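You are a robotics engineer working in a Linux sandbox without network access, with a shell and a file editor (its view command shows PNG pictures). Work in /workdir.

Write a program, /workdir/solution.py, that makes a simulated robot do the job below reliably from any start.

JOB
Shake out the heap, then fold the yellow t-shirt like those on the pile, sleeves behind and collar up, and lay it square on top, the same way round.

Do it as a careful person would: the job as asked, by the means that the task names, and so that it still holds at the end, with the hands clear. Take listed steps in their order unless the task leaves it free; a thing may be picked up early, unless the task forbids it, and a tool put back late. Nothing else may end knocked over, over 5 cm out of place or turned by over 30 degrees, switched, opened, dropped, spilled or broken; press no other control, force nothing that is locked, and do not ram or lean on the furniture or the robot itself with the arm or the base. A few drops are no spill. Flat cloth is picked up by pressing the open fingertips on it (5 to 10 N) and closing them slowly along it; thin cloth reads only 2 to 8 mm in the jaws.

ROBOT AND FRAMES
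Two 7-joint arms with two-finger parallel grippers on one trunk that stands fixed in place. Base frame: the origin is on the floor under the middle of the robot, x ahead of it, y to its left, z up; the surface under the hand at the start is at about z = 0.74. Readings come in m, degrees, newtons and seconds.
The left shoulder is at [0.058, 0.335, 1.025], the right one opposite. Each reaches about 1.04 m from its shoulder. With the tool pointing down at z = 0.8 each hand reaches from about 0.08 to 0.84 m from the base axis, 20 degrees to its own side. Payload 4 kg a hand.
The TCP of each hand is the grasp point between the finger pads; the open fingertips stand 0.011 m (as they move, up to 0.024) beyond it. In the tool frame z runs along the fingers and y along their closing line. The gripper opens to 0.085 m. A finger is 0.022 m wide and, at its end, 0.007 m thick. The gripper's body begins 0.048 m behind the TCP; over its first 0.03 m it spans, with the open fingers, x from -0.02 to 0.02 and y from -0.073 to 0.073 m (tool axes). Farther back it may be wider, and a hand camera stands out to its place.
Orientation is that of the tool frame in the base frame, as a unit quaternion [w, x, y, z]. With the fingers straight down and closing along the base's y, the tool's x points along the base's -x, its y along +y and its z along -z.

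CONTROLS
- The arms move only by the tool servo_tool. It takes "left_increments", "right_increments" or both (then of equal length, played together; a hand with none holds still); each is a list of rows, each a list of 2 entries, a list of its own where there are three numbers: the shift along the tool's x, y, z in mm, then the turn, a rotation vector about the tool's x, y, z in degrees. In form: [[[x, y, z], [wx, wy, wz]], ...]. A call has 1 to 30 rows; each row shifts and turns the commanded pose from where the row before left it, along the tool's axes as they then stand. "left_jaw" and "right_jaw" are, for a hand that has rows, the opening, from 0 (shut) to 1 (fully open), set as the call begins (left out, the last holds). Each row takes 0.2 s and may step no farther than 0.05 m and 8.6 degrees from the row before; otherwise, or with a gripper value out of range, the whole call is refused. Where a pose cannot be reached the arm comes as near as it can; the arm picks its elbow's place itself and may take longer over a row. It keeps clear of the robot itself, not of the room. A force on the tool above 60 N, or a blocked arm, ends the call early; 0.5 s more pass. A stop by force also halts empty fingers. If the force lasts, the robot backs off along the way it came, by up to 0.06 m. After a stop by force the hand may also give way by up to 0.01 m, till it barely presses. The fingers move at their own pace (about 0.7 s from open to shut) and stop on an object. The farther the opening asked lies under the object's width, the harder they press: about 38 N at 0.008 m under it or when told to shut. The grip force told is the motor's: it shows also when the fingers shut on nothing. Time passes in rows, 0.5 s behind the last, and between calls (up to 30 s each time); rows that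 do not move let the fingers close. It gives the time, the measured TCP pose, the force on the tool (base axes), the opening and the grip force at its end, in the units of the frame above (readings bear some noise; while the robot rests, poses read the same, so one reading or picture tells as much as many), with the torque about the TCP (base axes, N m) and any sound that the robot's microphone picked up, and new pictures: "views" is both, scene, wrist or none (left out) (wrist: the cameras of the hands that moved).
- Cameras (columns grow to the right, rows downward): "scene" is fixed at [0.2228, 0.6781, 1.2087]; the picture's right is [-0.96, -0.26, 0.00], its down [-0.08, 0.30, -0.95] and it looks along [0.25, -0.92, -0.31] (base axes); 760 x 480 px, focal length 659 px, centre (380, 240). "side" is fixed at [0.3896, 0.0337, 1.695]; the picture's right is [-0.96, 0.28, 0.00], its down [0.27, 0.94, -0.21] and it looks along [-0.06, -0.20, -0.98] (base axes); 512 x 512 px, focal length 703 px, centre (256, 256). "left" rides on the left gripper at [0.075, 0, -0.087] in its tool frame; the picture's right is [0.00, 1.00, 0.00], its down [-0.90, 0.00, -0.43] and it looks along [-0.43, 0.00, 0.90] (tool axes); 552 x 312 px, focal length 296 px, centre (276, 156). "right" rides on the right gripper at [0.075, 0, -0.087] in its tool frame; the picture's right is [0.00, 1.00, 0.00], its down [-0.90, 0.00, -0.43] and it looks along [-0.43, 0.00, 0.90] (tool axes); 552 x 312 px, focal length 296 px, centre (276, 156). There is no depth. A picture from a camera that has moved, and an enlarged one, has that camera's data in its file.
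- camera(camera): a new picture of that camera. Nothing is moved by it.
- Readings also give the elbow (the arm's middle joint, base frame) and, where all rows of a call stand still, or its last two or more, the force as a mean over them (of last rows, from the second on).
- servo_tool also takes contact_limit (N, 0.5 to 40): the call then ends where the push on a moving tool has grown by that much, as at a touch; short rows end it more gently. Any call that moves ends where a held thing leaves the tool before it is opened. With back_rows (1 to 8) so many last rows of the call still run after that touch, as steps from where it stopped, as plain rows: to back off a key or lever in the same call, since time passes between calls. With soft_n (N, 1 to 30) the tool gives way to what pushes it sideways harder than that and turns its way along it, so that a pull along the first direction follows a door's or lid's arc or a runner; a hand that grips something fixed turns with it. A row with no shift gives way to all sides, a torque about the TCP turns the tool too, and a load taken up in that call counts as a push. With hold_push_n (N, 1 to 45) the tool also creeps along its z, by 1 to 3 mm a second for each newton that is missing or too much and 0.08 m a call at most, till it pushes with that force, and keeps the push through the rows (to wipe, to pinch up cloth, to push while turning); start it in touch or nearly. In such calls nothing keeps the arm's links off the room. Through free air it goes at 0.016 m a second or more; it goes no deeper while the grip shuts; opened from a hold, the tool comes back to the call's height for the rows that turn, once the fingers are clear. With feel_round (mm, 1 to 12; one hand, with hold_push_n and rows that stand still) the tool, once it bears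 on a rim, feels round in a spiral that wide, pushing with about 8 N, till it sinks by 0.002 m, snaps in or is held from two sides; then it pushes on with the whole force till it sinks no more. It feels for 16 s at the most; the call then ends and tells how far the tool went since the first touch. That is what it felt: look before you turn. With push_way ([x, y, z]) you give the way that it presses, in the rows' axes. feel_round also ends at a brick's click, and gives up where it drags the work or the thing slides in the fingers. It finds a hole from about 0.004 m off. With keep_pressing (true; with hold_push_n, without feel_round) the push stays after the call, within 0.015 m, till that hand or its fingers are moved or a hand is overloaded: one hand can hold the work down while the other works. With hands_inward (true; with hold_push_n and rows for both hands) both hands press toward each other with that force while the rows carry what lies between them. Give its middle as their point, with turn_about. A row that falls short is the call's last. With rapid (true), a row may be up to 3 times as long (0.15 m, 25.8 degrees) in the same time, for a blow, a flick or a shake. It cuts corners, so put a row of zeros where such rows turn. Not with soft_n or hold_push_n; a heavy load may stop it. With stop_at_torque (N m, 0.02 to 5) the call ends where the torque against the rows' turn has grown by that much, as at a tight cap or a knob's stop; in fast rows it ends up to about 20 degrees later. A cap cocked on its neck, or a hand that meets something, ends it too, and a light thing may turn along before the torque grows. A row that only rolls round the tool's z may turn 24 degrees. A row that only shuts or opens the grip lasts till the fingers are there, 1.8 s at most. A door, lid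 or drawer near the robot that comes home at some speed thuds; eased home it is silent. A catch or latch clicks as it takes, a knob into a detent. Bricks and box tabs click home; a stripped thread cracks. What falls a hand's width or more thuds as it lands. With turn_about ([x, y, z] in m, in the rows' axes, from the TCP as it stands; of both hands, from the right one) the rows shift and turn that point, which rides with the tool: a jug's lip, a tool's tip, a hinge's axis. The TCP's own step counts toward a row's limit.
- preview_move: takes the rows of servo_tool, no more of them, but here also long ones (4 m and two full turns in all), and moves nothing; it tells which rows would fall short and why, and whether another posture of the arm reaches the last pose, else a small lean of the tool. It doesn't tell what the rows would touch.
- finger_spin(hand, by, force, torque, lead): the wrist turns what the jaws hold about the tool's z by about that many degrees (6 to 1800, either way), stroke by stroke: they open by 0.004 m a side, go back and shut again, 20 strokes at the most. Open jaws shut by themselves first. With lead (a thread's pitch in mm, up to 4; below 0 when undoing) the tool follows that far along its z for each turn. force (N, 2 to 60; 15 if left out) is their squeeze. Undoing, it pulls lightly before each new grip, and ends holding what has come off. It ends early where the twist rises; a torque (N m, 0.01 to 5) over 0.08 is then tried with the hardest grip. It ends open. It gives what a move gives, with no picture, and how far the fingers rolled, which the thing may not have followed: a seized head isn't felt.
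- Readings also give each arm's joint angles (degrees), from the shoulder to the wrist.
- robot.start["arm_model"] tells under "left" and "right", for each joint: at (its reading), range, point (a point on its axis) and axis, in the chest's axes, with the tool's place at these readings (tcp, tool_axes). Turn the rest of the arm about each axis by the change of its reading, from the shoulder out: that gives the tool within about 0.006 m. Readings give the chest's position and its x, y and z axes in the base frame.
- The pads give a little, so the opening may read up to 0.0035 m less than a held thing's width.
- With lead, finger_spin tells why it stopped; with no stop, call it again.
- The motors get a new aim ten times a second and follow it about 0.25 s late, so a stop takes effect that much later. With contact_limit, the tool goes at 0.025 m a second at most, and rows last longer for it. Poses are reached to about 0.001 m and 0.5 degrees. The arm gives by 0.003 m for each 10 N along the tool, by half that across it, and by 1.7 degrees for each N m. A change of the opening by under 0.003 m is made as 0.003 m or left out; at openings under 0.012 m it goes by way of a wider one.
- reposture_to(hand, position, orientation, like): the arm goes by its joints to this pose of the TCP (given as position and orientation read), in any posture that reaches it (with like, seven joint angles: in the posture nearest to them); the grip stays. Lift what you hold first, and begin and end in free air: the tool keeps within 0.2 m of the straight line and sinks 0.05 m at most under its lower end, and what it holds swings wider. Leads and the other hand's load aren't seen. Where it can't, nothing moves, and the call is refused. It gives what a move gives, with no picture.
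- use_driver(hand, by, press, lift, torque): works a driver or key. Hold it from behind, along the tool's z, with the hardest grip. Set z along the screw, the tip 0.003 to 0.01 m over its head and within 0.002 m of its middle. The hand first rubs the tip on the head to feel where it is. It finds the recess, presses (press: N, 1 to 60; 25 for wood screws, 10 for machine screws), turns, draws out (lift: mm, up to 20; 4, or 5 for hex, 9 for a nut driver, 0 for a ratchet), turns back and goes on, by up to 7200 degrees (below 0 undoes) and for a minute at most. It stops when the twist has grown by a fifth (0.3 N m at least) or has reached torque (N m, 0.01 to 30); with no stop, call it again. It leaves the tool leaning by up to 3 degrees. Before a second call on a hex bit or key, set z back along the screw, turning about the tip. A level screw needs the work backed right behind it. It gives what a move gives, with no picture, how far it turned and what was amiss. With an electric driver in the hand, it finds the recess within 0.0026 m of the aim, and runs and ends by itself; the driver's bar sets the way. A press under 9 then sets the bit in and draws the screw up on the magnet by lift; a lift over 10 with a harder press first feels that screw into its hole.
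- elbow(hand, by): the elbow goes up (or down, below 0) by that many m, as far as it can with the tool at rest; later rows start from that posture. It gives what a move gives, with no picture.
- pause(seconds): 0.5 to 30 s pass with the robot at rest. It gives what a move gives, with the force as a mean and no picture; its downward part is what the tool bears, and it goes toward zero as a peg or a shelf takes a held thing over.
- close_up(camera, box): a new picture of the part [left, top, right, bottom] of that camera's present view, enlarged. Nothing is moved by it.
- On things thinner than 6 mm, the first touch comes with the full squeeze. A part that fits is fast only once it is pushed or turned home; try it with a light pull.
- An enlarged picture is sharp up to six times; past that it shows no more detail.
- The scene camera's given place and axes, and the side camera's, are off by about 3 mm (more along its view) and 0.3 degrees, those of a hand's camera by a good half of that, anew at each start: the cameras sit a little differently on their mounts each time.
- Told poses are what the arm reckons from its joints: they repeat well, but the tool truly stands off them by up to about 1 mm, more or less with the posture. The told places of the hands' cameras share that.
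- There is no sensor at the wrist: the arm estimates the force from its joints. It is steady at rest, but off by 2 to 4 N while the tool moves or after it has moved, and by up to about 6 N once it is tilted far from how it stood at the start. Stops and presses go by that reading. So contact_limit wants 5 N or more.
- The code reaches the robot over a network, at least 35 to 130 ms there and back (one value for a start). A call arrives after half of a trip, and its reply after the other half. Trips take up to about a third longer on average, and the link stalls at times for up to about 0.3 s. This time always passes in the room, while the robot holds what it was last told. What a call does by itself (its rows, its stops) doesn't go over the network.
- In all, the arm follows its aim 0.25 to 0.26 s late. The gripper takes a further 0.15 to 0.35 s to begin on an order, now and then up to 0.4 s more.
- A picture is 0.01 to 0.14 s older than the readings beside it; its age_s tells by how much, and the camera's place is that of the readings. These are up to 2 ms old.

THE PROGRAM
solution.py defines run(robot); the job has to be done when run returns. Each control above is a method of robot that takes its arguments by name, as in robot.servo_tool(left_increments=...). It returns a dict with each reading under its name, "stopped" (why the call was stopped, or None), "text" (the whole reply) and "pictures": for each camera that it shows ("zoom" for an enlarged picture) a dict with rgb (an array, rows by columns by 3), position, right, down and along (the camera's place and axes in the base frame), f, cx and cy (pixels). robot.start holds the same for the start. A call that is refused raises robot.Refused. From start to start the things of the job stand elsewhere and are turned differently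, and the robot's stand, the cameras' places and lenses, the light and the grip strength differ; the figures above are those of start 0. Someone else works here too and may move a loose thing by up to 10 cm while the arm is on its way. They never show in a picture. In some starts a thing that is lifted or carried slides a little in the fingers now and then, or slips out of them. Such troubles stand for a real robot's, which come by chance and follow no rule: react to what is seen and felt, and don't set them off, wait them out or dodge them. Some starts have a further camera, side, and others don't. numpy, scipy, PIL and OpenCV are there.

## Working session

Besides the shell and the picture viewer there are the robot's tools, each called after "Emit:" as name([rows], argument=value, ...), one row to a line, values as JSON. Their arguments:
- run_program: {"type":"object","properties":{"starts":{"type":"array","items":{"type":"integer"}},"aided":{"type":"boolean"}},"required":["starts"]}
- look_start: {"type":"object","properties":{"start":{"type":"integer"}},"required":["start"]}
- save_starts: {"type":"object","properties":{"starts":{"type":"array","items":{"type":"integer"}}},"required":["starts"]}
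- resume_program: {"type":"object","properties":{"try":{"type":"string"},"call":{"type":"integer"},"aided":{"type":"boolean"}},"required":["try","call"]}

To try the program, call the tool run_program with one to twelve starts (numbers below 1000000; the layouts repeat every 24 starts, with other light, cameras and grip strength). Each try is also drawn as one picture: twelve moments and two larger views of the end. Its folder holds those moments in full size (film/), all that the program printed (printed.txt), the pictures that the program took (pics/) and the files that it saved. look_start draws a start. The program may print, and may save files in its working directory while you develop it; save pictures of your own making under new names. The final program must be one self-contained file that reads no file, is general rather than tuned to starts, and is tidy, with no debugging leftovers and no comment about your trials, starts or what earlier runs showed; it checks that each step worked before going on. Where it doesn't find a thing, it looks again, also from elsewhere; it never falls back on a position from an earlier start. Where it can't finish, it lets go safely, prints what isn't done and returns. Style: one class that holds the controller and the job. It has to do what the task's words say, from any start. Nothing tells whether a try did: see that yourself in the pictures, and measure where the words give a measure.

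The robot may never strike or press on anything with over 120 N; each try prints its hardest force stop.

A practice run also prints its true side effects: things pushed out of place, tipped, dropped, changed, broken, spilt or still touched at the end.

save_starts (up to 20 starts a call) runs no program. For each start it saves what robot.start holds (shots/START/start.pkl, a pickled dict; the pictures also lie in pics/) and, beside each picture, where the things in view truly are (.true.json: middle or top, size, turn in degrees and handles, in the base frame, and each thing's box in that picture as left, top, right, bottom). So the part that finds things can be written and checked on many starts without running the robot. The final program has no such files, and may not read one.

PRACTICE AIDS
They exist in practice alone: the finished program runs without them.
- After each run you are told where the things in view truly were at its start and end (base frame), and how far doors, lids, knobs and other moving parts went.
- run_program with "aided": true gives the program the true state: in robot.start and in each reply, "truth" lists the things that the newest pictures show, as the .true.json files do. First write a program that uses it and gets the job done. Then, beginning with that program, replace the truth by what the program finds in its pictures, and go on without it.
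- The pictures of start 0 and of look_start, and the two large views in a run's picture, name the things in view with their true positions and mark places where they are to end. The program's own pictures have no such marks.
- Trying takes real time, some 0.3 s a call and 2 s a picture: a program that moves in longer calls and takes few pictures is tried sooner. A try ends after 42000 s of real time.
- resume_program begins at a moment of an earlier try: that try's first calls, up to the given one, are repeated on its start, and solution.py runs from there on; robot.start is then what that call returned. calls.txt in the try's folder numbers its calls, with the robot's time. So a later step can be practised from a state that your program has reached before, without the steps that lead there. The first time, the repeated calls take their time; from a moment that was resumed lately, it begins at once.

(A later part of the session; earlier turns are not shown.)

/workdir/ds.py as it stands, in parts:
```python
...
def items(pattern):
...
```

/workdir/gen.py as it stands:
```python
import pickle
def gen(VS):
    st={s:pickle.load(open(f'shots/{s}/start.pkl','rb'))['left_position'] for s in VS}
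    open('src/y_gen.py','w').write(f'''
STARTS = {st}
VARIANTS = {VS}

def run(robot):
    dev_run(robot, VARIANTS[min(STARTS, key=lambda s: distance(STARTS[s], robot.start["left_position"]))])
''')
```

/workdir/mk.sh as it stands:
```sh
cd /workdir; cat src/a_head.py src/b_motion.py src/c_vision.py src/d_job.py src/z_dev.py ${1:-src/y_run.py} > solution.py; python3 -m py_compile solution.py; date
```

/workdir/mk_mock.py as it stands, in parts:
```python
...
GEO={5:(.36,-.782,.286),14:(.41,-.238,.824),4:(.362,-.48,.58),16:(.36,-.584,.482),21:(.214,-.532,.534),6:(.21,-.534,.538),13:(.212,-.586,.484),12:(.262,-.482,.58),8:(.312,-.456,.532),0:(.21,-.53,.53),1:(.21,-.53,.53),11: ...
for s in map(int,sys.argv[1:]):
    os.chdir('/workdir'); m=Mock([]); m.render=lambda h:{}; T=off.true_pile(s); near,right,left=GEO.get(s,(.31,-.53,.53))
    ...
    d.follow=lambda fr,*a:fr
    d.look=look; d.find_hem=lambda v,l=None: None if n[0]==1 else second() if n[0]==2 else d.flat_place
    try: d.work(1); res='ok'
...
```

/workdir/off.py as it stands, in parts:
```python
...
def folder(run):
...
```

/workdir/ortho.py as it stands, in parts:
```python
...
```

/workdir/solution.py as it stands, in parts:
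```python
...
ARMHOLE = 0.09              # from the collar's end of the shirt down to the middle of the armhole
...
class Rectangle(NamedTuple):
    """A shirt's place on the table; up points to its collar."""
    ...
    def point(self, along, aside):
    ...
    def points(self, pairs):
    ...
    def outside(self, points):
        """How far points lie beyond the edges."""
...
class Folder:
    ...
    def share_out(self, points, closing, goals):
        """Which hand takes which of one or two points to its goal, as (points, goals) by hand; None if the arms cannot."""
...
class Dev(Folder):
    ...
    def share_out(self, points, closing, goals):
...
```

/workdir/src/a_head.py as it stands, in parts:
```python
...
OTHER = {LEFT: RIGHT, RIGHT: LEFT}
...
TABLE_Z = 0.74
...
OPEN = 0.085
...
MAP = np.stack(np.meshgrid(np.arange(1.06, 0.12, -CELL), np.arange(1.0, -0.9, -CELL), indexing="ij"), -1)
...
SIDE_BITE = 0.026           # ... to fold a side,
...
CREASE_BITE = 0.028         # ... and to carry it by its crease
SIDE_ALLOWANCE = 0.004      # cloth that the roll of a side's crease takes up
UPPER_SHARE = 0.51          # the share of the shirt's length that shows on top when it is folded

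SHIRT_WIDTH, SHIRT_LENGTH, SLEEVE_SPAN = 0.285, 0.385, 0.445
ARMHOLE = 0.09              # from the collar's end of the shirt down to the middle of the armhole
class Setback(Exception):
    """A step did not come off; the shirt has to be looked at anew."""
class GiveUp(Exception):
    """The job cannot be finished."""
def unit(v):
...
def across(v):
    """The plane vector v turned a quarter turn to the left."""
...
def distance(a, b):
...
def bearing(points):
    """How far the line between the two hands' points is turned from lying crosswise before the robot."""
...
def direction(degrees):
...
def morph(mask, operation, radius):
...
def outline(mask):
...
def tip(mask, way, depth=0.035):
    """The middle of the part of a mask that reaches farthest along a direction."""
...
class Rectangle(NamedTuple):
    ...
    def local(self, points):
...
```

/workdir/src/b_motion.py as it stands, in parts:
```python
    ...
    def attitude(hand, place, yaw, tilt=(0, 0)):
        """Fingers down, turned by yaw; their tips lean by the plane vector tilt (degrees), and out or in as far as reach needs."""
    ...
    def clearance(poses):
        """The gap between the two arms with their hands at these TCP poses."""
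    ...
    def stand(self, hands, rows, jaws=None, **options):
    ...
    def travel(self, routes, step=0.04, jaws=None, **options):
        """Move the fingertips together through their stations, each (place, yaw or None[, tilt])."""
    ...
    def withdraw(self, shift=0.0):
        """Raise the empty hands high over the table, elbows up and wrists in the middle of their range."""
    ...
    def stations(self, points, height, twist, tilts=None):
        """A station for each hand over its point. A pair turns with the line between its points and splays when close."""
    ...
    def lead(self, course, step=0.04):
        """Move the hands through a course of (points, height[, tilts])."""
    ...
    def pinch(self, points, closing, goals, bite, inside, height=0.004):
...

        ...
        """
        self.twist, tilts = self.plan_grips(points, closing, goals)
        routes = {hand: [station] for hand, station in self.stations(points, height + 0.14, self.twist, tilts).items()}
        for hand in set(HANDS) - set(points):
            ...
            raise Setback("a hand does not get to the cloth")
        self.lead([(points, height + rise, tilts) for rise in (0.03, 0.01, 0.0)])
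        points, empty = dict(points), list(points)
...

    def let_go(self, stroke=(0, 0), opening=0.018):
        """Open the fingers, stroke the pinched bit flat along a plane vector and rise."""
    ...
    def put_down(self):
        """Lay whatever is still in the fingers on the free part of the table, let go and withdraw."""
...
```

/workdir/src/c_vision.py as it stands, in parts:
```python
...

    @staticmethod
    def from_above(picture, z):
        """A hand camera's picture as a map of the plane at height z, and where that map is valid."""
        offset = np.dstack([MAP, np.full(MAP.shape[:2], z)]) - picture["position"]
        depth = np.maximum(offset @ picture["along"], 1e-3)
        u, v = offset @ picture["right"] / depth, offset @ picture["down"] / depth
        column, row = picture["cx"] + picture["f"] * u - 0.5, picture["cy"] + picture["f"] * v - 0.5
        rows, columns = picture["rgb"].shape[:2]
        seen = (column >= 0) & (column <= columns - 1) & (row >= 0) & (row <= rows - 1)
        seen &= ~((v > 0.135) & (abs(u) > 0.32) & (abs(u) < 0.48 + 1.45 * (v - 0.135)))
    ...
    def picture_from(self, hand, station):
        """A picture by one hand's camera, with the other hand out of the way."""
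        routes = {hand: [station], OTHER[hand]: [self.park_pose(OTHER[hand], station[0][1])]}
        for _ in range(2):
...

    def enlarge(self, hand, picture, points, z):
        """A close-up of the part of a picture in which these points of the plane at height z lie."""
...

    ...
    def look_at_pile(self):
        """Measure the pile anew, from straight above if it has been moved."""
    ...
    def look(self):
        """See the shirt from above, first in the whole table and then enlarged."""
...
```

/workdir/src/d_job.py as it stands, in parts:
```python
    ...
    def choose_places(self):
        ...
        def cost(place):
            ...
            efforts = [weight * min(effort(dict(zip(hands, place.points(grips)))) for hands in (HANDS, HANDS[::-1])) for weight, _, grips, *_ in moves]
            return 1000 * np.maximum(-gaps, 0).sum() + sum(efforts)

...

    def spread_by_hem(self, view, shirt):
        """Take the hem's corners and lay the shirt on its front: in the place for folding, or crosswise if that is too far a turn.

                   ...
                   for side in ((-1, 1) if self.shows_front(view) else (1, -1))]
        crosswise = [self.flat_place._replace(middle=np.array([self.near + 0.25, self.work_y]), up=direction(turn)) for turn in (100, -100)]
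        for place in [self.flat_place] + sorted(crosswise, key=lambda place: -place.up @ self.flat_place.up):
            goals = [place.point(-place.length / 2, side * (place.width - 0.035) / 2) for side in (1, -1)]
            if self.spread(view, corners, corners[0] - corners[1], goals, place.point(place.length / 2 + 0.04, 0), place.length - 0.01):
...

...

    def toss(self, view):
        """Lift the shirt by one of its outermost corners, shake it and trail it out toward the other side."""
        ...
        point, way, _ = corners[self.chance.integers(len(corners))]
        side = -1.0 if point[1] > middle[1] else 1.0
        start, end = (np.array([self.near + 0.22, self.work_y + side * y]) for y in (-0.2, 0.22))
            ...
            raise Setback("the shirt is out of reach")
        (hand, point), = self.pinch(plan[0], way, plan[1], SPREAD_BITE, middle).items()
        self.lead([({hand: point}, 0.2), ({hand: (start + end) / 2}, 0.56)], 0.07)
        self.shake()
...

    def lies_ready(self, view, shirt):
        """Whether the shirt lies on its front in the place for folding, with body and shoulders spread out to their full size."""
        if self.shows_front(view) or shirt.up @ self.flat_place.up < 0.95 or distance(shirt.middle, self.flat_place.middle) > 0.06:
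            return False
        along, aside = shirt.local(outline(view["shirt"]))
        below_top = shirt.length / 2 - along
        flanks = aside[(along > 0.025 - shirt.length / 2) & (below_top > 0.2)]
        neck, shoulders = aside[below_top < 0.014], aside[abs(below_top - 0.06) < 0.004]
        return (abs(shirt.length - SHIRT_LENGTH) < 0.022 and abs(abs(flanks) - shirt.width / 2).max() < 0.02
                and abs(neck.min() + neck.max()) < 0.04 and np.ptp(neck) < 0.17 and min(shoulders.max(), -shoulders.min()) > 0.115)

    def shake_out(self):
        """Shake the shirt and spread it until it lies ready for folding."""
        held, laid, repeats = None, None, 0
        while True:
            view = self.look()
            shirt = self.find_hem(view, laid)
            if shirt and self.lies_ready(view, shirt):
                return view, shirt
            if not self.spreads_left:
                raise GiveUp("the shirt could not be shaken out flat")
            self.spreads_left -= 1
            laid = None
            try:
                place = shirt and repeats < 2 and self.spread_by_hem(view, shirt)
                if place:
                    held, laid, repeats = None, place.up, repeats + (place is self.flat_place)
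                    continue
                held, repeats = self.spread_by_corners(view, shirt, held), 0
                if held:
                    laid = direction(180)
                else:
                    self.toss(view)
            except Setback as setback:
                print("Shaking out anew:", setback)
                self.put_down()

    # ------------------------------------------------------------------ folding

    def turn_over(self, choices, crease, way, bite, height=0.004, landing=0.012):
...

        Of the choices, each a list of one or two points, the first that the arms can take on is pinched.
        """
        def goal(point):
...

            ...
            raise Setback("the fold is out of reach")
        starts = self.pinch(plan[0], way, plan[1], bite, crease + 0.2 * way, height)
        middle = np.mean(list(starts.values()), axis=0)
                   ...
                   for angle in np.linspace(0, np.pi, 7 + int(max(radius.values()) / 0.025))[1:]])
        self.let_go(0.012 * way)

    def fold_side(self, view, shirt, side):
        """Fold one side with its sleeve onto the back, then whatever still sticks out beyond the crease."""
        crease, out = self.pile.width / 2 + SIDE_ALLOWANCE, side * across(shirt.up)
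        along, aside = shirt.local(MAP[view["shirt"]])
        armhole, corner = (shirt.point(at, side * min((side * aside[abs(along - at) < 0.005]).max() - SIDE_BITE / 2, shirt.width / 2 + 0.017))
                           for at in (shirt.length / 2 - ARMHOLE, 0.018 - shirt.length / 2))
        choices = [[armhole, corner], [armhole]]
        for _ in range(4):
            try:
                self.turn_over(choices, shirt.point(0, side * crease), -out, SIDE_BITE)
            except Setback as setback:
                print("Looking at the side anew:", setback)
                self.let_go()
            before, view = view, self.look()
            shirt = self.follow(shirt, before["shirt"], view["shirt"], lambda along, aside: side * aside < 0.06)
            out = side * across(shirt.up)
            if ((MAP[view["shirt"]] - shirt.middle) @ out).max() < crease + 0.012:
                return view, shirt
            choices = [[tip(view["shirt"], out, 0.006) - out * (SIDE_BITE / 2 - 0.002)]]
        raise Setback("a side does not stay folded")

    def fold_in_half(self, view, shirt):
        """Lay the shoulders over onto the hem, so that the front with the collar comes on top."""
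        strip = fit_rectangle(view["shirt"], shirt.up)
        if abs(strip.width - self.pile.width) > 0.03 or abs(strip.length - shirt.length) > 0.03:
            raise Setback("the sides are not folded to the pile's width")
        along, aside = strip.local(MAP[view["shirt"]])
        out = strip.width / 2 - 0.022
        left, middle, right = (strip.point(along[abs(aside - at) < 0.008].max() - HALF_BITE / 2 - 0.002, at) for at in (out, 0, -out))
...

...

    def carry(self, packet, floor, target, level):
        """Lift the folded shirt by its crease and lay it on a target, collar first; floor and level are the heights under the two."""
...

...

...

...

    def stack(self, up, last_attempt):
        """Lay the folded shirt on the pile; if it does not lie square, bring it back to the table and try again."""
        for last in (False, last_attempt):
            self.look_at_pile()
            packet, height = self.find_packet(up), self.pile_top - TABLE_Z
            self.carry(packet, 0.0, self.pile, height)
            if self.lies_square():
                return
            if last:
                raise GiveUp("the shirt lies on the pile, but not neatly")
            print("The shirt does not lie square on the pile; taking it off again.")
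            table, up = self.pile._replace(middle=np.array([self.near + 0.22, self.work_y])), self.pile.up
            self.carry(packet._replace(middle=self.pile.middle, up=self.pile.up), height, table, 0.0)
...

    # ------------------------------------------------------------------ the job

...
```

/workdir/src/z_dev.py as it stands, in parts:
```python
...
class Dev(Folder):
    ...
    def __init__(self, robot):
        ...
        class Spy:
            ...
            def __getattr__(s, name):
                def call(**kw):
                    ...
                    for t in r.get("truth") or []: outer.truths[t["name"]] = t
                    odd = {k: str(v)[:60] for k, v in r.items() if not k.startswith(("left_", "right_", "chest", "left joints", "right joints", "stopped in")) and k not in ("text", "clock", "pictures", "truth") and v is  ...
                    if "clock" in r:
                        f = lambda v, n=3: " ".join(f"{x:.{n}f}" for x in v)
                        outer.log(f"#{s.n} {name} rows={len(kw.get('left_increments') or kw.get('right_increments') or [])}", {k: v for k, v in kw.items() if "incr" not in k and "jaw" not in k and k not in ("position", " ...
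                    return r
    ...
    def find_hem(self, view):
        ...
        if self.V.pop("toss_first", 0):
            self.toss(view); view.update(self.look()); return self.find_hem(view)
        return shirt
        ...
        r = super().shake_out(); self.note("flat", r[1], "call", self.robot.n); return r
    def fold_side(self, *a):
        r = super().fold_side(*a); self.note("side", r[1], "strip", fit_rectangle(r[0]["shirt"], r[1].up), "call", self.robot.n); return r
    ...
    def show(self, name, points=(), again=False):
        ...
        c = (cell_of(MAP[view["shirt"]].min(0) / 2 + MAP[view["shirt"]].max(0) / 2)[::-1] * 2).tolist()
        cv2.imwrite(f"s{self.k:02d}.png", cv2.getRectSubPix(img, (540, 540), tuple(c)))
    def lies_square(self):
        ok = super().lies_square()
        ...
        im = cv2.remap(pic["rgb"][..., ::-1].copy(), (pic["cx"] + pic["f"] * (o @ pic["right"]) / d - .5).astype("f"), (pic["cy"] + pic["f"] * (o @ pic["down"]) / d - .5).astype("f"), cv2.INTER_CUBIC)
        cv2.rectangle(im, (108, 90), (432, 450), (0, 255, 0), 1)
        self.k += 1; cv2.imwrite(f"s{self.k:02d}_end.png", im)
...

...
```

```bash
cd /workdir && cat kin.py mock.py | cut -c1-240
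```

```text
import numpy as np, pickle
from scipy.spatial.transform import Rotation as Rot
from scipy.optimize import least_squares
from base import tool
S=pickle.load(open('shots/0/start.pkl','rb')); M=S['arm_model']; CH=np.array(S['chest position'])
def rod(a,t):
    K=np.array([[0,-a[2],a[1]],[a[2],0,-a[0]],[-a[1],a[0],0]]); return np.eye(3)+np.sin(t)*K+(1-np.cos(t))*K@K
def fk(h,q,pts=False):
    m=M[h]; R=np.eye(3); t=np.zeros(3); P=[]
    for i in range(7):
        a=np.array(m['axis'][i]); a/=np.linalg.norm(a); p=np.array(m['point'][i])
        P.append(R@p+t+CH)
        Ri=rod(a,np.radians(q[i]-m['at'][i])); t=t+R@(p-Ri@p); R=R@Ri
    out=(R@np.array(m['tcp'])+t+CH, R@np.array(m['tool_axes']).T)
    return out+(np.array(P),) if pts else out
def ik(h,p,R,q0=None):
    m=M[h]; q0=np.array(m['at'] if q0 is None else q0); lo,hi=np.array(m['range']).T
    Rm=R.as_matrix()
    def f(q):
        a,B=fk(h,q); return np.r_[(a-p)*100, (B-Rm).ravel()*20,(q-q0)*0.001]
    r=least_squares(f,np.clip(q0,lo+1,hi-1),bounds=(lo,hi))
    a,B=fk(h,r.x)
    return r.x,np.linalg.norm(a-p),np.degrees(Rot.from_matrix(B.T@Rm).magnitude())
if __name__=='__main__':
    for z in [0.76,0.9,1.0,1.1,1.2,1.3]:
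        print('z',z)
        for y in [-0.3,-0.1,0.1,0.3,0.5]:
            row=[]
            for x in [0.25,0.35,0.45,0.55,0.65,0.75,0.85]:
                q,e,a=ik('left',np.array([x,y,z]),tool(90))
                row.append(f"{'ok ' if e<0.002 and a<0.5 else 'NO '}{q[5]:4.0f}/{q[6]:4.0f}")
            print(y,' | '.join(row))
"""kinematic smoke test: static picture of the table, no physics"""
import sys, os, pickle, numpy as np, cv2
from scipy.spatial.transform import Rotation as Rot
from ortho import load, proj
import kin
class Mock:
    class Refused(Exception): pass
    def __init__(s, pics):
        s.start=pickle.load(open('/workdir/shots/0/start.pkl','rb')); s.pics=pics; s.clock=0
        s.pose={h:(np.array(s.start[h+'_position']),Rot.from_quat(np.roll(s.start[h+'_orientation'],-1))) for h in('left','right')}
        s.q={h:np.array(s.start[h+'_joint angles']) for h in s.pose}; s.w=dict(left=.085,right=.085); s.check=True
    def render(s,h):
        p,R=s.pose[h]; c=dict(position=p+R.apply([.075,0,-.087]),right=R.apply([0,1,0]),down=R.apply([-.902,0,-.431]),along=R.apply([-.431,0,.902]),f=296.,cx=276.,cy=156.)
        u,v=np.meshgrid(np.arange(552)+.5,np.arange(312)+.5); d=c['along']+((u-276)/296)[...,None]*c['right']+((v-156)/296)[...,None]*c['down']
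        P=c['position']+d*((0.76-c['position'][2])/np.minimum(d[...,2],-1e-3))[...,None]
        out=np.full((312,552,3),120,np.uint8)
        for q in s.pics:
            uv=np.nan_to_num(proj(q,P),nan=-9).astype(np.float32); o=cv2.remap(q['rgb'],uv[...,0],uv[...,1],1,borderMode=cv2.BORDER_REPLICATE); ok=(uv[...,0]>0)&(uv[...,0]<552)&(uv[...,1]>0)&(uv[...,1]<230); out[ok]=o[ok]
        c['rgb']=out; return c
    def reply(s,hs=()):
        r=dict(stopped=None,text='',clock=s.clock,pictures={h:s.render(h) for h in hs})
        r['truth']=[dict(name='yellow t-shirt',own_corners=[[.40,.0,.75],[.40,.27,.75],[.68,.33,.75],[.68,-.06,.75]],neck=[.72,.135,.75],lies_open=0.9)]
        for h,(p,R) in s.pose.items(): r.update({h+'_position':p.tolist(),h+'_orientation':np.roll(R.as_quat(),1).tolist(),h+'_width':s.w[h],h+'_contact_force':[0,0,0]})
        return r
    def servo_tool(s,**k):
        hs=[h for h in s.pose if h+'_increments' in k]; m=3 if k.get('rapid') else 1
        assert len({len(k[h+'_increments']) for h in hs})==1
        for h in hs:
            assert 1<=len(k[h+'_increments'])<=30
            p,R=s.pose[h]
            for d,w in k[h+'_increments']:
                assert np.linalg.norm(d)<=50*m and np.linalg.norm(w)<=8.6*m,(d,w)
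                p=p+R.apply(np.array(d)/1000); R=R*Rot.from_rotvec(w,degrees=True)
                if s.check:
                    s.q[h],e,a=kin.ik(h,p,R,s.q[h])
                    if e>.003 or a>1: print('IK',h,p.round(3),round(e,3),round(a,1),s.q[h].round())
            s.pose[h]=(p,R)
            if h+'_jaw' in k: assert 0<=k[h+'_jaw']<=1; s.w[h]=max(.085*k[h+'_jaw'],.003)
        s.clock+=.2*len(k[hs[0]+'_increments'])+.6
        return s.reply(hs if k.get('views') else ())
    def reposture_to(s,hand,position,orientation,like):
        s.pose[hand]=(np.array(position),Rot.from_quat(np.roll(orientation,-1))); s.q[hand]=kin.ik(hand,*s.pose[hand],like)[0]; return s.reply()
    def camera(s,camera): return dict(pictures={camera:s.render(camera if camera in s.pose else 'left')})
    def close_up(s,camera,box): return dict(pictures={'zoom':s.render(camera)})
    def pause(s,seconds): return s.reply()
if __name__=='__main__':
    m=Mock([load(f) for f in sys.argv[2:]]); m.start['left_position']=pickle.load(open(f'/workdir/shots/{sys.argv[1]}/start.pkl','rb'))['left_position']; m.pose['left']=(np.array(m.start['left_position']),m.pose['left'][1])
    import solution
    os.makedirs('/tmp/mock',exist_ok=True); os.chdir('/tmp/mock'); solution.run(m); print('clock',m.clock)
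```

```bash
cd /workdir && grep -h "^\[.*#51 " runs/013_start19/log.txt | sed 's/.*ODD//' ; cat runs/013_start19/printed.txt | head -5; cat > t15.py <<'E'
import re,glob,sys,numpy as np, solution as S, off
for r in sorted(glob.glob('runs/013_*')):
    f=off.folder(r[5:]); o=[]; fr=None
    for l in open(r+'/log.txt'):
        if 'NOTE flat' in l or 'NOTE side' in l: fr=float(re.findall(r'-?\d+\.\d*',l.split('R(')[1])[2])
        if 'PINCH' in l and fr:
            P={{'l':'left','r':'right'}[k]:np.array(v[0]) for k,v in eval(l.split('PINCH')[1]).items()}
            if len(P)==2 and S.distance(*P.values())>.22:
                tw,ti=f.plan_grips(P,S.direction(fr+90),P); g=[]
                for z in (0,.144):
                    st=f.stations(P,z,tw,ti); g.append(round(f.clearance({h:(p-f.attitude(h,p,*x).apply([0,0,S.TIP]),f.attitude(h,p,*x)) for h,(p,*x) in st.items()}),3))
                o.append((P['left'].tolist(),P['right'].tolist(),g,[round(tw[h]) for h in S.HANDS]))
    print(r[9:],o[1:2])
E
python3 t15.py
```

```text
 {'stopped': 'stopped in row 6 (left hand): the arm was blocked (arm near ', 'left hand out of reach, approached as far as the arm can': 'row 6 (row 6: the arm would meet the other arm; short by 0.0', 'right hand out of reach, approached as far as the arm can': 'row 6 (row 6: the arm would meet the other arm; short by 0.0', 'stops so far': '1'}
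start0 [([0.531, 0.315], [0.323, 0.13], [0.127, 0.103], [276, -84])]
start1 [([0.52, 0.307], [0.307, 0.13], [0.126, 0.102], [276, -84])]
start10 [([0.585, 0.358], [0.343, 0.215], [0.08, 0.053], [278, -82])]
start11 [([0.526, 0.296], [0.298, 0.134], [0.12, 0.096], [276, -84])]
start14 []
start15 [([0.58, 0.378], [0.333, 0.25], [0.059, 0.031], [97, -83])]
start17 [([0.528, 0.416], [0.293, 0.256], [0.051, 0.031], [278, -82])]
start19 [([0.677, 0.375], [0.444, 0.218], [0.075, 0.037], [276, -84])]
start22 [([0.633, 0.311], [0.394, 0.159], [0.102, 0.066], [275, -85])]
start5 [([0.609, 0.139], [0.823, -0.05], [0.055, 0.055], [95, -245])]
start7 [([0.679, 0.392], [0.436, 0.247], [0.066, 0.023], [275, -85])]
start9 []
```

```bash
cd /workdir && cat > t16.py <<'E'
import numpy as np, solution as S, off, itertools
from solution import *
f=off.folder('013_start14')
hem,neck,half=-.1925,.1925,.1425
flank=[*np.linspace((hem,half),(0.03,half),5),(0.03,0.19),(neck-0.07,0.2),(neck,0.06)]
rim=np.array([(a,s*b) for a,b in flank for s in (1,-1)])
both,sides=np.array([[1,1],[1,-1]]),np.array([[hem+.018,half-.013],[neck-ARMHOLE,half+.015]])
moves=[(both*(hem,half-.015),both*(hem,half-.015),(0,1)),*((sides*s,sides*s*(1,.2),(0,1)) for s in both),(both*(neck-.02,.06),both*(hem+.02,.06),(1,0)),(both*(-.02,.065),both*(-.02,.065),(1,0))]
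for turn in range(120,241,10):
    best=[]
    for x,y in itertools.product(np.arange(.59,.68,.02),np.arange(.28,.46,.02)):
        p=Rectangle(np.array([x,y]),direction(turn),.385,.285); P=p.points(rim)
        g=min(P[:,0].min()-f.near-.005,f.far-.06-P[:,0].max(),f.pile.outside(P).min()-.03)
        if g<0: continue
        ok=''.join('Y' if f.share_out(p.points(a),p.point(*c)-p.middle,p.points(b)) else '-' for a,b,c in moves)
        best.append((ok.count('Y'),ok,round(x,2),round(y,2),round(f.pile.outside(P).min(),3)))
    print(turn,[b[1:] for b in sorted(best,reverse=True)[:3]],flush=True)
E
timeout 560 python3 t16.py | sed 's/np.float64//g'
```

```text
120 [('YY--Y', (0.67), (0.44), (0.068)), ('YY--Y', (0.67), (0.42), (0.049)), ('YY--Y', (0.65), (0.44), (0.059))]
130 [('YY-YY', (0.67), (0.44), (0.084)), ('YY-YY', (0.67), (0.42), (0.066)), ('YY-YY', (0.65), (0.44), (0.076))]
140 [('YY-YY', (0.65), (0.44), (0.098)), ('YY-YY', (0.65), (0.42), (0.08)), ('YY-YY', (0.65), (0.4), (0.062))]
150 [('YY-YY', (0.65), (0.4), (0.09)), ('YY-YY', (0.65), (0.38), (0.072)), ('YY-YY', (0.65), (0.36), (0.054))]
160 [('YY-YY', (0.67), (0.32), (0.036)), ('YY-YY', (0.65), (0.34), (0.056)), ('YY-YY', (0.63), (0.38), (0.084))]
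170 [('Y--YY', (0.63), (0.38), (0.064)), ('Y--YY', (0.63), (0.36), (0.056)), ('Y--YY', (0.63), (0.34), (0.047))]
180 [('Y-Y-Y', (0.63), (0.38), (0.039)), ('Y--YY', (0.61), (0.36), (0.041)), ('Y--YY', (0.61), (0.34), (0.032))]
190 [('--Y-Y', (0.67), (0.38), (0.034)), ('--Y-Y', (0.65), (0.4), (0.06)), ('--Y-Y', (0.65), (0.38), (0.052))]
200 [('-YY-Y', (0.67), (0.42), (0.049)), ('-YY-Y', (0.67), (0.4), (0.031)), ('-YY-Y', (0.65), (0.42), (0.04))]
210 [('-YY--', (0.65), (0.44), (0.071)), ('-Y--Y', (0.65), (0.42), (0.053)), ('-Y--Y', (0.65), (0.4), (0.035))]
220 [('-YY--', (0.65), (0.44), (0.09)), ('-Y--Y', (0.65), (0.4), (0.054)), ('-Y--Y', (0.65), (0.38), (0.036))]
230 [('-YY-Y', (0.67), (0.38), (0.04)), ('-YY-Y', (0.67), (0.36), (0.031)), ('-YY-Y', (0.65), (0.4), (0.066))]
240 [('-YY-Y', (0.65), (0.38), (0.035)), ('-YY--', (0.67), (0.44), (0.098)), ('-YY--', (0.67), (0.42), (0.08))]
```

```bash
cd /workdir && python3 - <<'E'
def edit(p, pairs):
    s=open(p).read()
    for a,b in pairs:
        if isinstance(a,tuple):
            i=s.index(a[0]); j=s.index(a[1],i) if a[1] else len(s); s=s[:i]+b+s[j:]
        else:
            assert s.count(a)==1,(p,a,s.count(a)); s=s.replace(a,b)
    open(p,'w').write(s)
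open('ed.py','w').write('''def edit(p, pairs):
    s=open(p).read()
    for a,b in pairs:
        if isinstance(a,tuple):
            i=s.index(a[0]); j=s.index(a[1],i) if a[1] else len(s); s=s[:i]+b+s[j:]
        else:
            assert s.count(a)==1,(p,a,s.count(a)); s=s.replace(a,b)
    open(p,'w').write(s)
''')
edit('src/a_head.py',[
("SIDE_ALLOWANCE = 0.004      # cloth that the roll of a side's crease takes up\n",
 "ARMHOLE_TUCK = 0.0          # how much nearer to the middle than the pile's edge a side is creased at the armhole\nHEM_TUCK = 0.012            # ... and at the hem\nSTROKE = 0.012              # how far the opened fingers stroke a fold flat\nSLEEVE_GRIP = 0.017         # how far beyond the body a sleeve is pinched at the most\n"),
])
edit('src/b_motion.py',[
(("        routes = {hand: [station] for hand, station in self.stations(points, height + 0.14","        self.lead([(points, height + rise"),
'''        routes = {hand: [station] for hand, station in self.stations(points, height + 0.1, self.twist, tilts).items()}
        for hand in set(HANDS) - set(points):
            routes[hand] = [self.park_pose(hand, points[OTHER[hand]][1])]
        self.approach(routes, dict.fromkeys(points, bite))
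'''),
("    @staticmethod\n    def park_pose",'''    def approach(self, routes, jaws):
        """Move the empty hands quickly along their routes; if an arm is in the way, once more from high over the table."""
        for _ in range(2):
            with contextlib.suppress(Setback):
                if self.travel(routes, 0.1, jaws):
                    return
            self.withdraw()
        raise Setback("a hand does not get to its place")

    @staticmethod
    def park_pose'''),
])
edit('src/c_vision.py',[
(("        routes = {hand: [station], OTHER[hand]","    def enlarge"),
'''        self.approach({hand: [station], OTHER[hand]: [self.park_pose(OTHER[hand], station[0][1])]}, dict.fromkeys(HANDS, OPEN))
        self.stand([hand], 1, views="wrist")
        return self.reading["pictures"][hand]

'''),
("    @staticmethod\n    def seam_depth",'''    @staticmethod
    def find_collar(view, shirt):
        """The two tips of the collar on a shirt that lies spread out."""
        rim = outline(view["shirt"])
        along, aside = shirt.local(rim)
        return np.array([rim[np.argmax(along - (abs(side * aside - 0.055) > 0.04))] for side in (1, -1)])

    @staticmethod
    def seam_depth'''),
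])
edit('src/d_job.py',[
(("            return 1000 * np.maximum(-gaps","    @staticmethod\n    def pair"),
'''            return 1000 * np.maximum(-gaps, 0).sum() + 15 * max(0.025 - gaps[-1], 0) + sum(efforts)

        def handicap(place):
            return sum(price for _, price, grips, goals, closing in moves
                       if not self.share_out(place.points(grips), place.point(*closing) - place.middle, place.points(goals)))

        places = [Rectangle(np.array([self.near + x, self.work_y + y]), direction(turn), SHIRT_LENGTH, SHIRT_WIDTH)
                  for x in np.arange(0.225, 0.29, 0.015) for y in np.arange(-0.1, 0.11, 0.02) for turn in range(135, 226, 5)]
        least = np.inf
        for price, place in sorted(((cost(place), place) for place in places), key=lambda offer: offer[0])[:100]:
            if price < least and (price := price + handicap(place)) < least:
                least, self.flat_place = price, place

'''),
(("        crosswise = [self.flat_place","            goals = [place.point(-place.length"),
'''        crosswise = [self.flat_place._replace(middle=np.array([self.near + 0.24, self.work_y + y]), up=direction(turn))
                     for turn in (-100, 100, -85, 85) for y in np.sign(turn) * np.arange(0, 0.25, 0.06)]
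        for place in [self.flat_place, *filter(self.has_room, crosswise)]:
'''),
("    def spread_by_hem",'''    def has_room(self, place):
        """Whether the shirt fits on the table beside the pile in a place."""
        rim = place._replace(width=place.width + 0.06).corners()
        rim = np.concatenate(np.linspace(rim, np.roll(rim, 1, axis=0), 8))
        return self.pile.outside(rim).min() > 0.04 and self.right_end < rim[:, 1].min() and rim[:, 1].max() < self.left_end

    def spread_by_hem'''),
(("    def toss(self","        side = -1.0 if point"),
'''    def toss_by_corner(self, view):
        middle = MAP[view["shirt"]].mean(0)
        corners = sorted(self.free_corners(view), key=lambda corner: -distance(corner[0], middle))[:3] or [(middle, direction(0), 0)]
        self.toss(*corners[self.chance.integers(len(corners))][:2], middle)

    def toss(self, point, way, middle, floor=0.0):
        """Pinch the shirt with one hand along a plane vector, lift it, shake it and trail it out across the free room."""
'''),
("SPREAD_BITE, middle).items()\n        self.lead([({hand: point}, 0.2), ","SPREAD_BITE, middle, floor + 0.004 + 0.25 * floor).items()\n        self.lead([({hand: point}, 0.2 + 3 * floor), "),
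(("    def lies_ready","    # ------------------------------------------------------------------ folding"),
'''    def lies_ready(self, view, shirt):
        """Whether the shirt lies on its front in the place for folding, with body, shoulders and collar spread out to their full size."""
        if self.shows_front(view) or shirt.up @ self.flat_place.up < 0.95 or distance(shirt.middle, self.flat_place.middle) > 0.06:
            return False
        along, aside = shirt.local(outline(view["shirt"]))
        below_top = shirt.length / 2 - along
        flanks, shoulders = aside[(along > 0.025 - shirt.length / 2) & (below_top > 0.2)], aside[abs(below_top - 0.06) < 0.004]
        tips_along, tips_aside = shirt.local(self.find_collar(view, shirt))
        return (abs(shirt.length - SHIRT_LENGTH) < 0.022 and abs(abs(flanks) - shirt.width / 2).max() < 0.02
                and min(shoulders.max(), -shoulders.min()) > 0.115 and tips_along.min() > shirt.length / 2 - 0.015
                and abs(tips_aside.mean()) < 0.025 and abs(np.ptp(tips_aside) - COLLAR_WIDTH) < 0.025)

    def shake_out(self):
        """Shake the shirt and spread it until it lies ready for folding. Returns its view and its rectangle, from mid-hem to mid-collar."""
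        held, repeats = None, 0
        while True:
            view = self.look()
            shirt = self.find_hem(view)
            if shirt and self.lies_ready(view, shirt):
                hem = shirt.point(-shirt.length / 2, 0)
                up = unit(self.find_collar(view, shirt).mean(0) - hem)
                return view, shirt._replace(middle=hem + up * shirt.length / 2, up=up)
            if not self.spreads_left:
                raise GiveUp("the shirt could not be shaken out flat")
            self.spreads_left -= 1
            try:
                place = shirt and repeats < 2 and self.spread_by_hem(view, shirt)
                if place:
                    held, repeats = None, repeats + (place is self.flat_place)
                    continue
                held, repeats = self.spread_by_corners(view, shirt, held), 0
                if not held:
                    self.toss_by_corner(view)
            except Setback as setback:
                print("Shaking out anew:", setback)
                self.put_down()

'''),
("the first that the arms can take on is pinched.\n","the first that the arms can take on is pinched. Returns its number of points.\n"),
("        self.let_go(0.012 * way)\n","        self.let_go(STROKE * way)\n        return len(starts)\n"),
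(("    def fold_side","    def fold_in_half"),
'''    def fold_side(self, view, shirt, side):
        """Fold one side onto the back by the hem's corner and the sleeve, then whatever still sticks out beyond the pile's width."""
        half = self.pile.width / 2
        marks = [0.018 - shirt.length / 2, shirt.length / 2 - ARMHOLE]
        crease = np.c_[marks, side * (half - np.array([HEM_TUCK, ARMHOLE_TUCK]))]
        marks = marks[::ORDER]
        for turn in range(5):
            along, aside = shirt.local(MAP[view["shirt"]])
            if marks:
                points = [shirt.point(at, side * min((side * aside[abs(along - at) < 0.008]).max() - SIDE_BITE / 2, shirt.width / 2 + SLEEVE_GRIP))
                          for at in marks]
            elif (side * aside).max() > half + 0.012:
                points = [tip(view["shirt"], side * across(shirt.up), 0.006) - side * across(shirt.up) * (SIDE_BITE / 2 - 0.002)]
            else:
                return view, shirt
            if turn == 4:
                break
            low, high = shirt.points(crease)
            try:
                marks = marks[self.turn_over([points, points[:1]], low, -side * across(unit(high - low)), SIDE_BITE):]
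            except Setback as setback:
                print("Looking at the side anew:", setback)
                self.let_go()
            before, view = view, self.look()
            shirt = self.follow(shirt, before["shirt"], view["shirt"], lambda along, aside: side * aside < 0.06)
        raise Setback("a side does not stay folded")

'''),
("self.pinch(plan[0], way, plan[1], bite, crease + 0.2 * way, height)","self.pinch(plan[0], way, plan[1], bite, np.mean(list(plan[1].values()), axis=0) + 0.1 * way, height)"),
(("    def carry","    def lies_square"),
'''    def carry(self, packet):
        """Lift the folded shirt by the two ends of its crease and lay it on the pile, collar first."""
        end, level = (CREASE_BITE - packet.length) / 2, self.pile_top - TABLE_Z
        grips = np.array([(end, side * (packet.width / 2 - 0.018)) for side in (1, -1)])
        plan = self.share_out(packet.points(grips), packet.up, self.pile.points(grips))
        if not plan:
            raise Setback("the pile is out of reach")
        points = self.pinch(plan[0], packet.up, plan[1], CREASE_BITE, packet.middle, 0.008)

        def over_pile(beyond):
            return {hand: self.pile.point(*packet.local(point + beyond * packet.up)) for hand, point in points.items()}

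        high, start = packet.length + level + 0.035, over_pile(packet.length + DRAG)
        self.lead([(points, high)])
        self.lead(self.swing(points, np.mean(list(start.values()), axis=0), bearing(start), (high, high)))
        self.lead([(start, level + packet.length), (over_pile(0.035), level + 0.05), (over_pile(0), level + 0.018)], 0.025)
        self.let_go(opening=0.024)

'''),
(("    def stack","    # ------------------------------------------------------------------ the job"),
'''    def stack(self, up, last_attempt):
        """Lay the folded shirt on the pile; if it does not lie neatly there, take it off again."""
        self.look_at_pile()
        self.carry(self.find_packet(up))
        if self.lies_square():
            return
        if last_attempt:
            raise GiveUp("the shirt lies on the pile, but not neatly")
        self.toss(self.pile.point(0.02, 0), self.pile.up, self.pile.point(-0.05, 0), self.pile_top - TABLE_Z)
        raise Setback("the shirt did not lie neatly on the pile")

'''),
])
edit('src/a_head.py',[("SHIRT_WIDTH, SHIRT_LENGTH, SLEEVE_SPAN = 0.285, 0.385, 0.445","DRAG = 0.015\nORDER = 1\n\nSHIRT_WIDTH, SHIRT_LENGTH, SLEEVE_SPAN, COLLAR_WIDTH = 0.285, 0.385, 0.445, 0.095")])
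edit('src/z_dev.py',[
("self.toss(view);","self.toss_by_corner(view);"),
('''f"| {h[0]} {f(r[h+'_position'],4)} F''','''f"| {h[0]} {f(r[h+'_position'],4)} E {f(r[h+'_elbow'],2) if h+'_elbow' in r else ''} F'''),
('''        cv2.imwrite(f"s{self.k:02d}.png"''','''        if not again: np.savez_compressed(f"s{self.k:02d}.npz", shirt=view["shirt"], blue=view["blue"], light=(view.get("light", view["shirt"]) * morph(view["shirt"], cv2.MORPH_DILATE, 0.01)).astype(np.float16))
        cv2.imwrite(f"s{self.k:02d}.png"'''),
("        cv2.rectangle(im,","        np.savez_compressed(f's{self.k+1:02d}_end.npz', im=im); cv2.rectangle(im,"),
('''k not in ("text", "clock", "pictures", "truth")''','''k not in ("text", "clock", "pictures", "truth", "stops so far")'''),
])
E
sed -i 's/d.find_hem=lambda v,l=None/d.find_collar=lambda v,s:s.points(np.array([[.19,.05],[.19,-.05]])); d.find_hem=lambda v,l=None/' mk_mock.py
python3 - <<'E'
import re
p='/workdir/mk_mock.py'; s=open(p).read()
s=s.replace("for s in map(int","GEO.update({7:(.36,-.478,.582),10:(.264,-.482,.582),11:(.214,-.536,.534),15:(.26,-.482,.576),17:(.214,-.486,.58),19:(.36,-.484,.582),22:(.314,-.538,.534)})\nfor s in map(int")
open(p,'w').write(s)
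E
sh mk.sh; cat >> t13.py <<'E'
print()
for name,v,tu,hl,old in ds.items(sys.argv[1]):
    r=F.find_hem(v)
    if r and r.length>.36:
        a,b=r.local(F.find_collar(v,r)); print(name[9:],((a-r.length/2)*1000).round(),(b*1000).round(),end=' | ')
E
python3 t13.py 'runs/013_*' | tail -1; time sh mk_run.sh 14 5 19 0
```

```text
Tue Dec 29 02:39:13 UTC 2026
0/s03 [ 0. -1.] [ 60. -35.] | 1/s03 [-2.  0.] [ 60. -26.] | 10/s03 [-1.  0.] [ 64. -20.] | 10/s04 [-1.  0.] [ 64. -26.] | 10/s06 [ 0. -1.] [ 53. -38.] | 11/s03 [-3.  0.] [ 62. -25.] | 14/s03 [ 0. -2.] [ 55. -38.] | 15/s03 [ 0. -0.] [ 64. -26.] | 15/s04 [-0.  0.] [ 67. -21.] | 15/s05 [  0. -22.] [ 60. -24.] | 15/s06 [ 0. -1.] [ 59. -37.] | 17/s03 [ 0. -1.] [ 48. -41.] | 19/s03 [ 0. -2.] [ 46. -46.] | 22/s03 [-0.  0.] [ 49. -41.] | 5/s03 [ 0. -1.] [ 56. -38.] | 7/s05 [-10.   0.] [ 42. -43.] | 7/s08 [ 0. -5.] [ 50. -41.] | 9/s05 [  0. -11.] [ 52. -27.] | 9/s06 [  0. -15.] [ 50. -28.] | 9/s08 [ 0. -5.] [ 53. -26.] | 9/s09 [ 0. -2.] [ 51. -28.] | 9/s11 [ 0. -0.] [ 46. -35.] | 9/s17 [-7.  0.] [ 16. -70.] | 9/s18 [-3.  0.] [ 21. -61.] | 14 r/solution.py", line 1066, in work 
    raise GiveUp("the shirt is not folded and not on the pile") 
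solution.GiveUp: the shirt is not folded and not on the pile 
 93 160 gap 0.005 (2, 'right') wall -0.041 2 0:0/-60:45 30:45/0:6 30:33/0:0 0:21 0:0  PRINT Beginning anew: the sides are not folded to the pile's width 
5 ok 119 145 gap 0.017 (1, 'right') wall -0.045 4 0:12/0:0 0:0/0:0 0:0/0:0 20:27/0:0 0:0/0:0 0:0/0:0 
19 ok 120 -145 gap 0.027 (5, 'right') wall -0.034 3 0:0/-10:9 0:6/0:0 0:21/0:0 0:0/0:0 0:0/0:0 0:0/-30:18 
0 ok 119 -135 gap 0.02 (1, 'right') wall -0.017 2 0:0/0:0 0:0/0:0 0:0/0:0 0:0/0:0 0:0/0:0 0:0/0:0 
real	1m12.425s
user	1m12.174s
sys	0m0.207s
```

```bash
cd /workdir && sed -i 's/0.445, 0.095/0.445, 0.09/' src/a_head.py && python3 -c "
from gen import gen
A=dict(attempts=1); B=dict(A,STROKE=.025); C=dict(A,ARMHOLE_TUCK=.004); D=dict(B,ARMHOLE_TUCK=.004)
gen({0:dict(A,SLEEVE_GRIP=.045),1:B,5:A,7:C,9:dict(B,attempts=2,reject_once=1),10:D,11:A,14:B,15:C,17:dict(A,attempts=2,reject_once=1),19:D,22:B})" && sh mk.sh src/y_gen.py
```

```text
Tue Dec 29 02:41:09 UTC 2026
```

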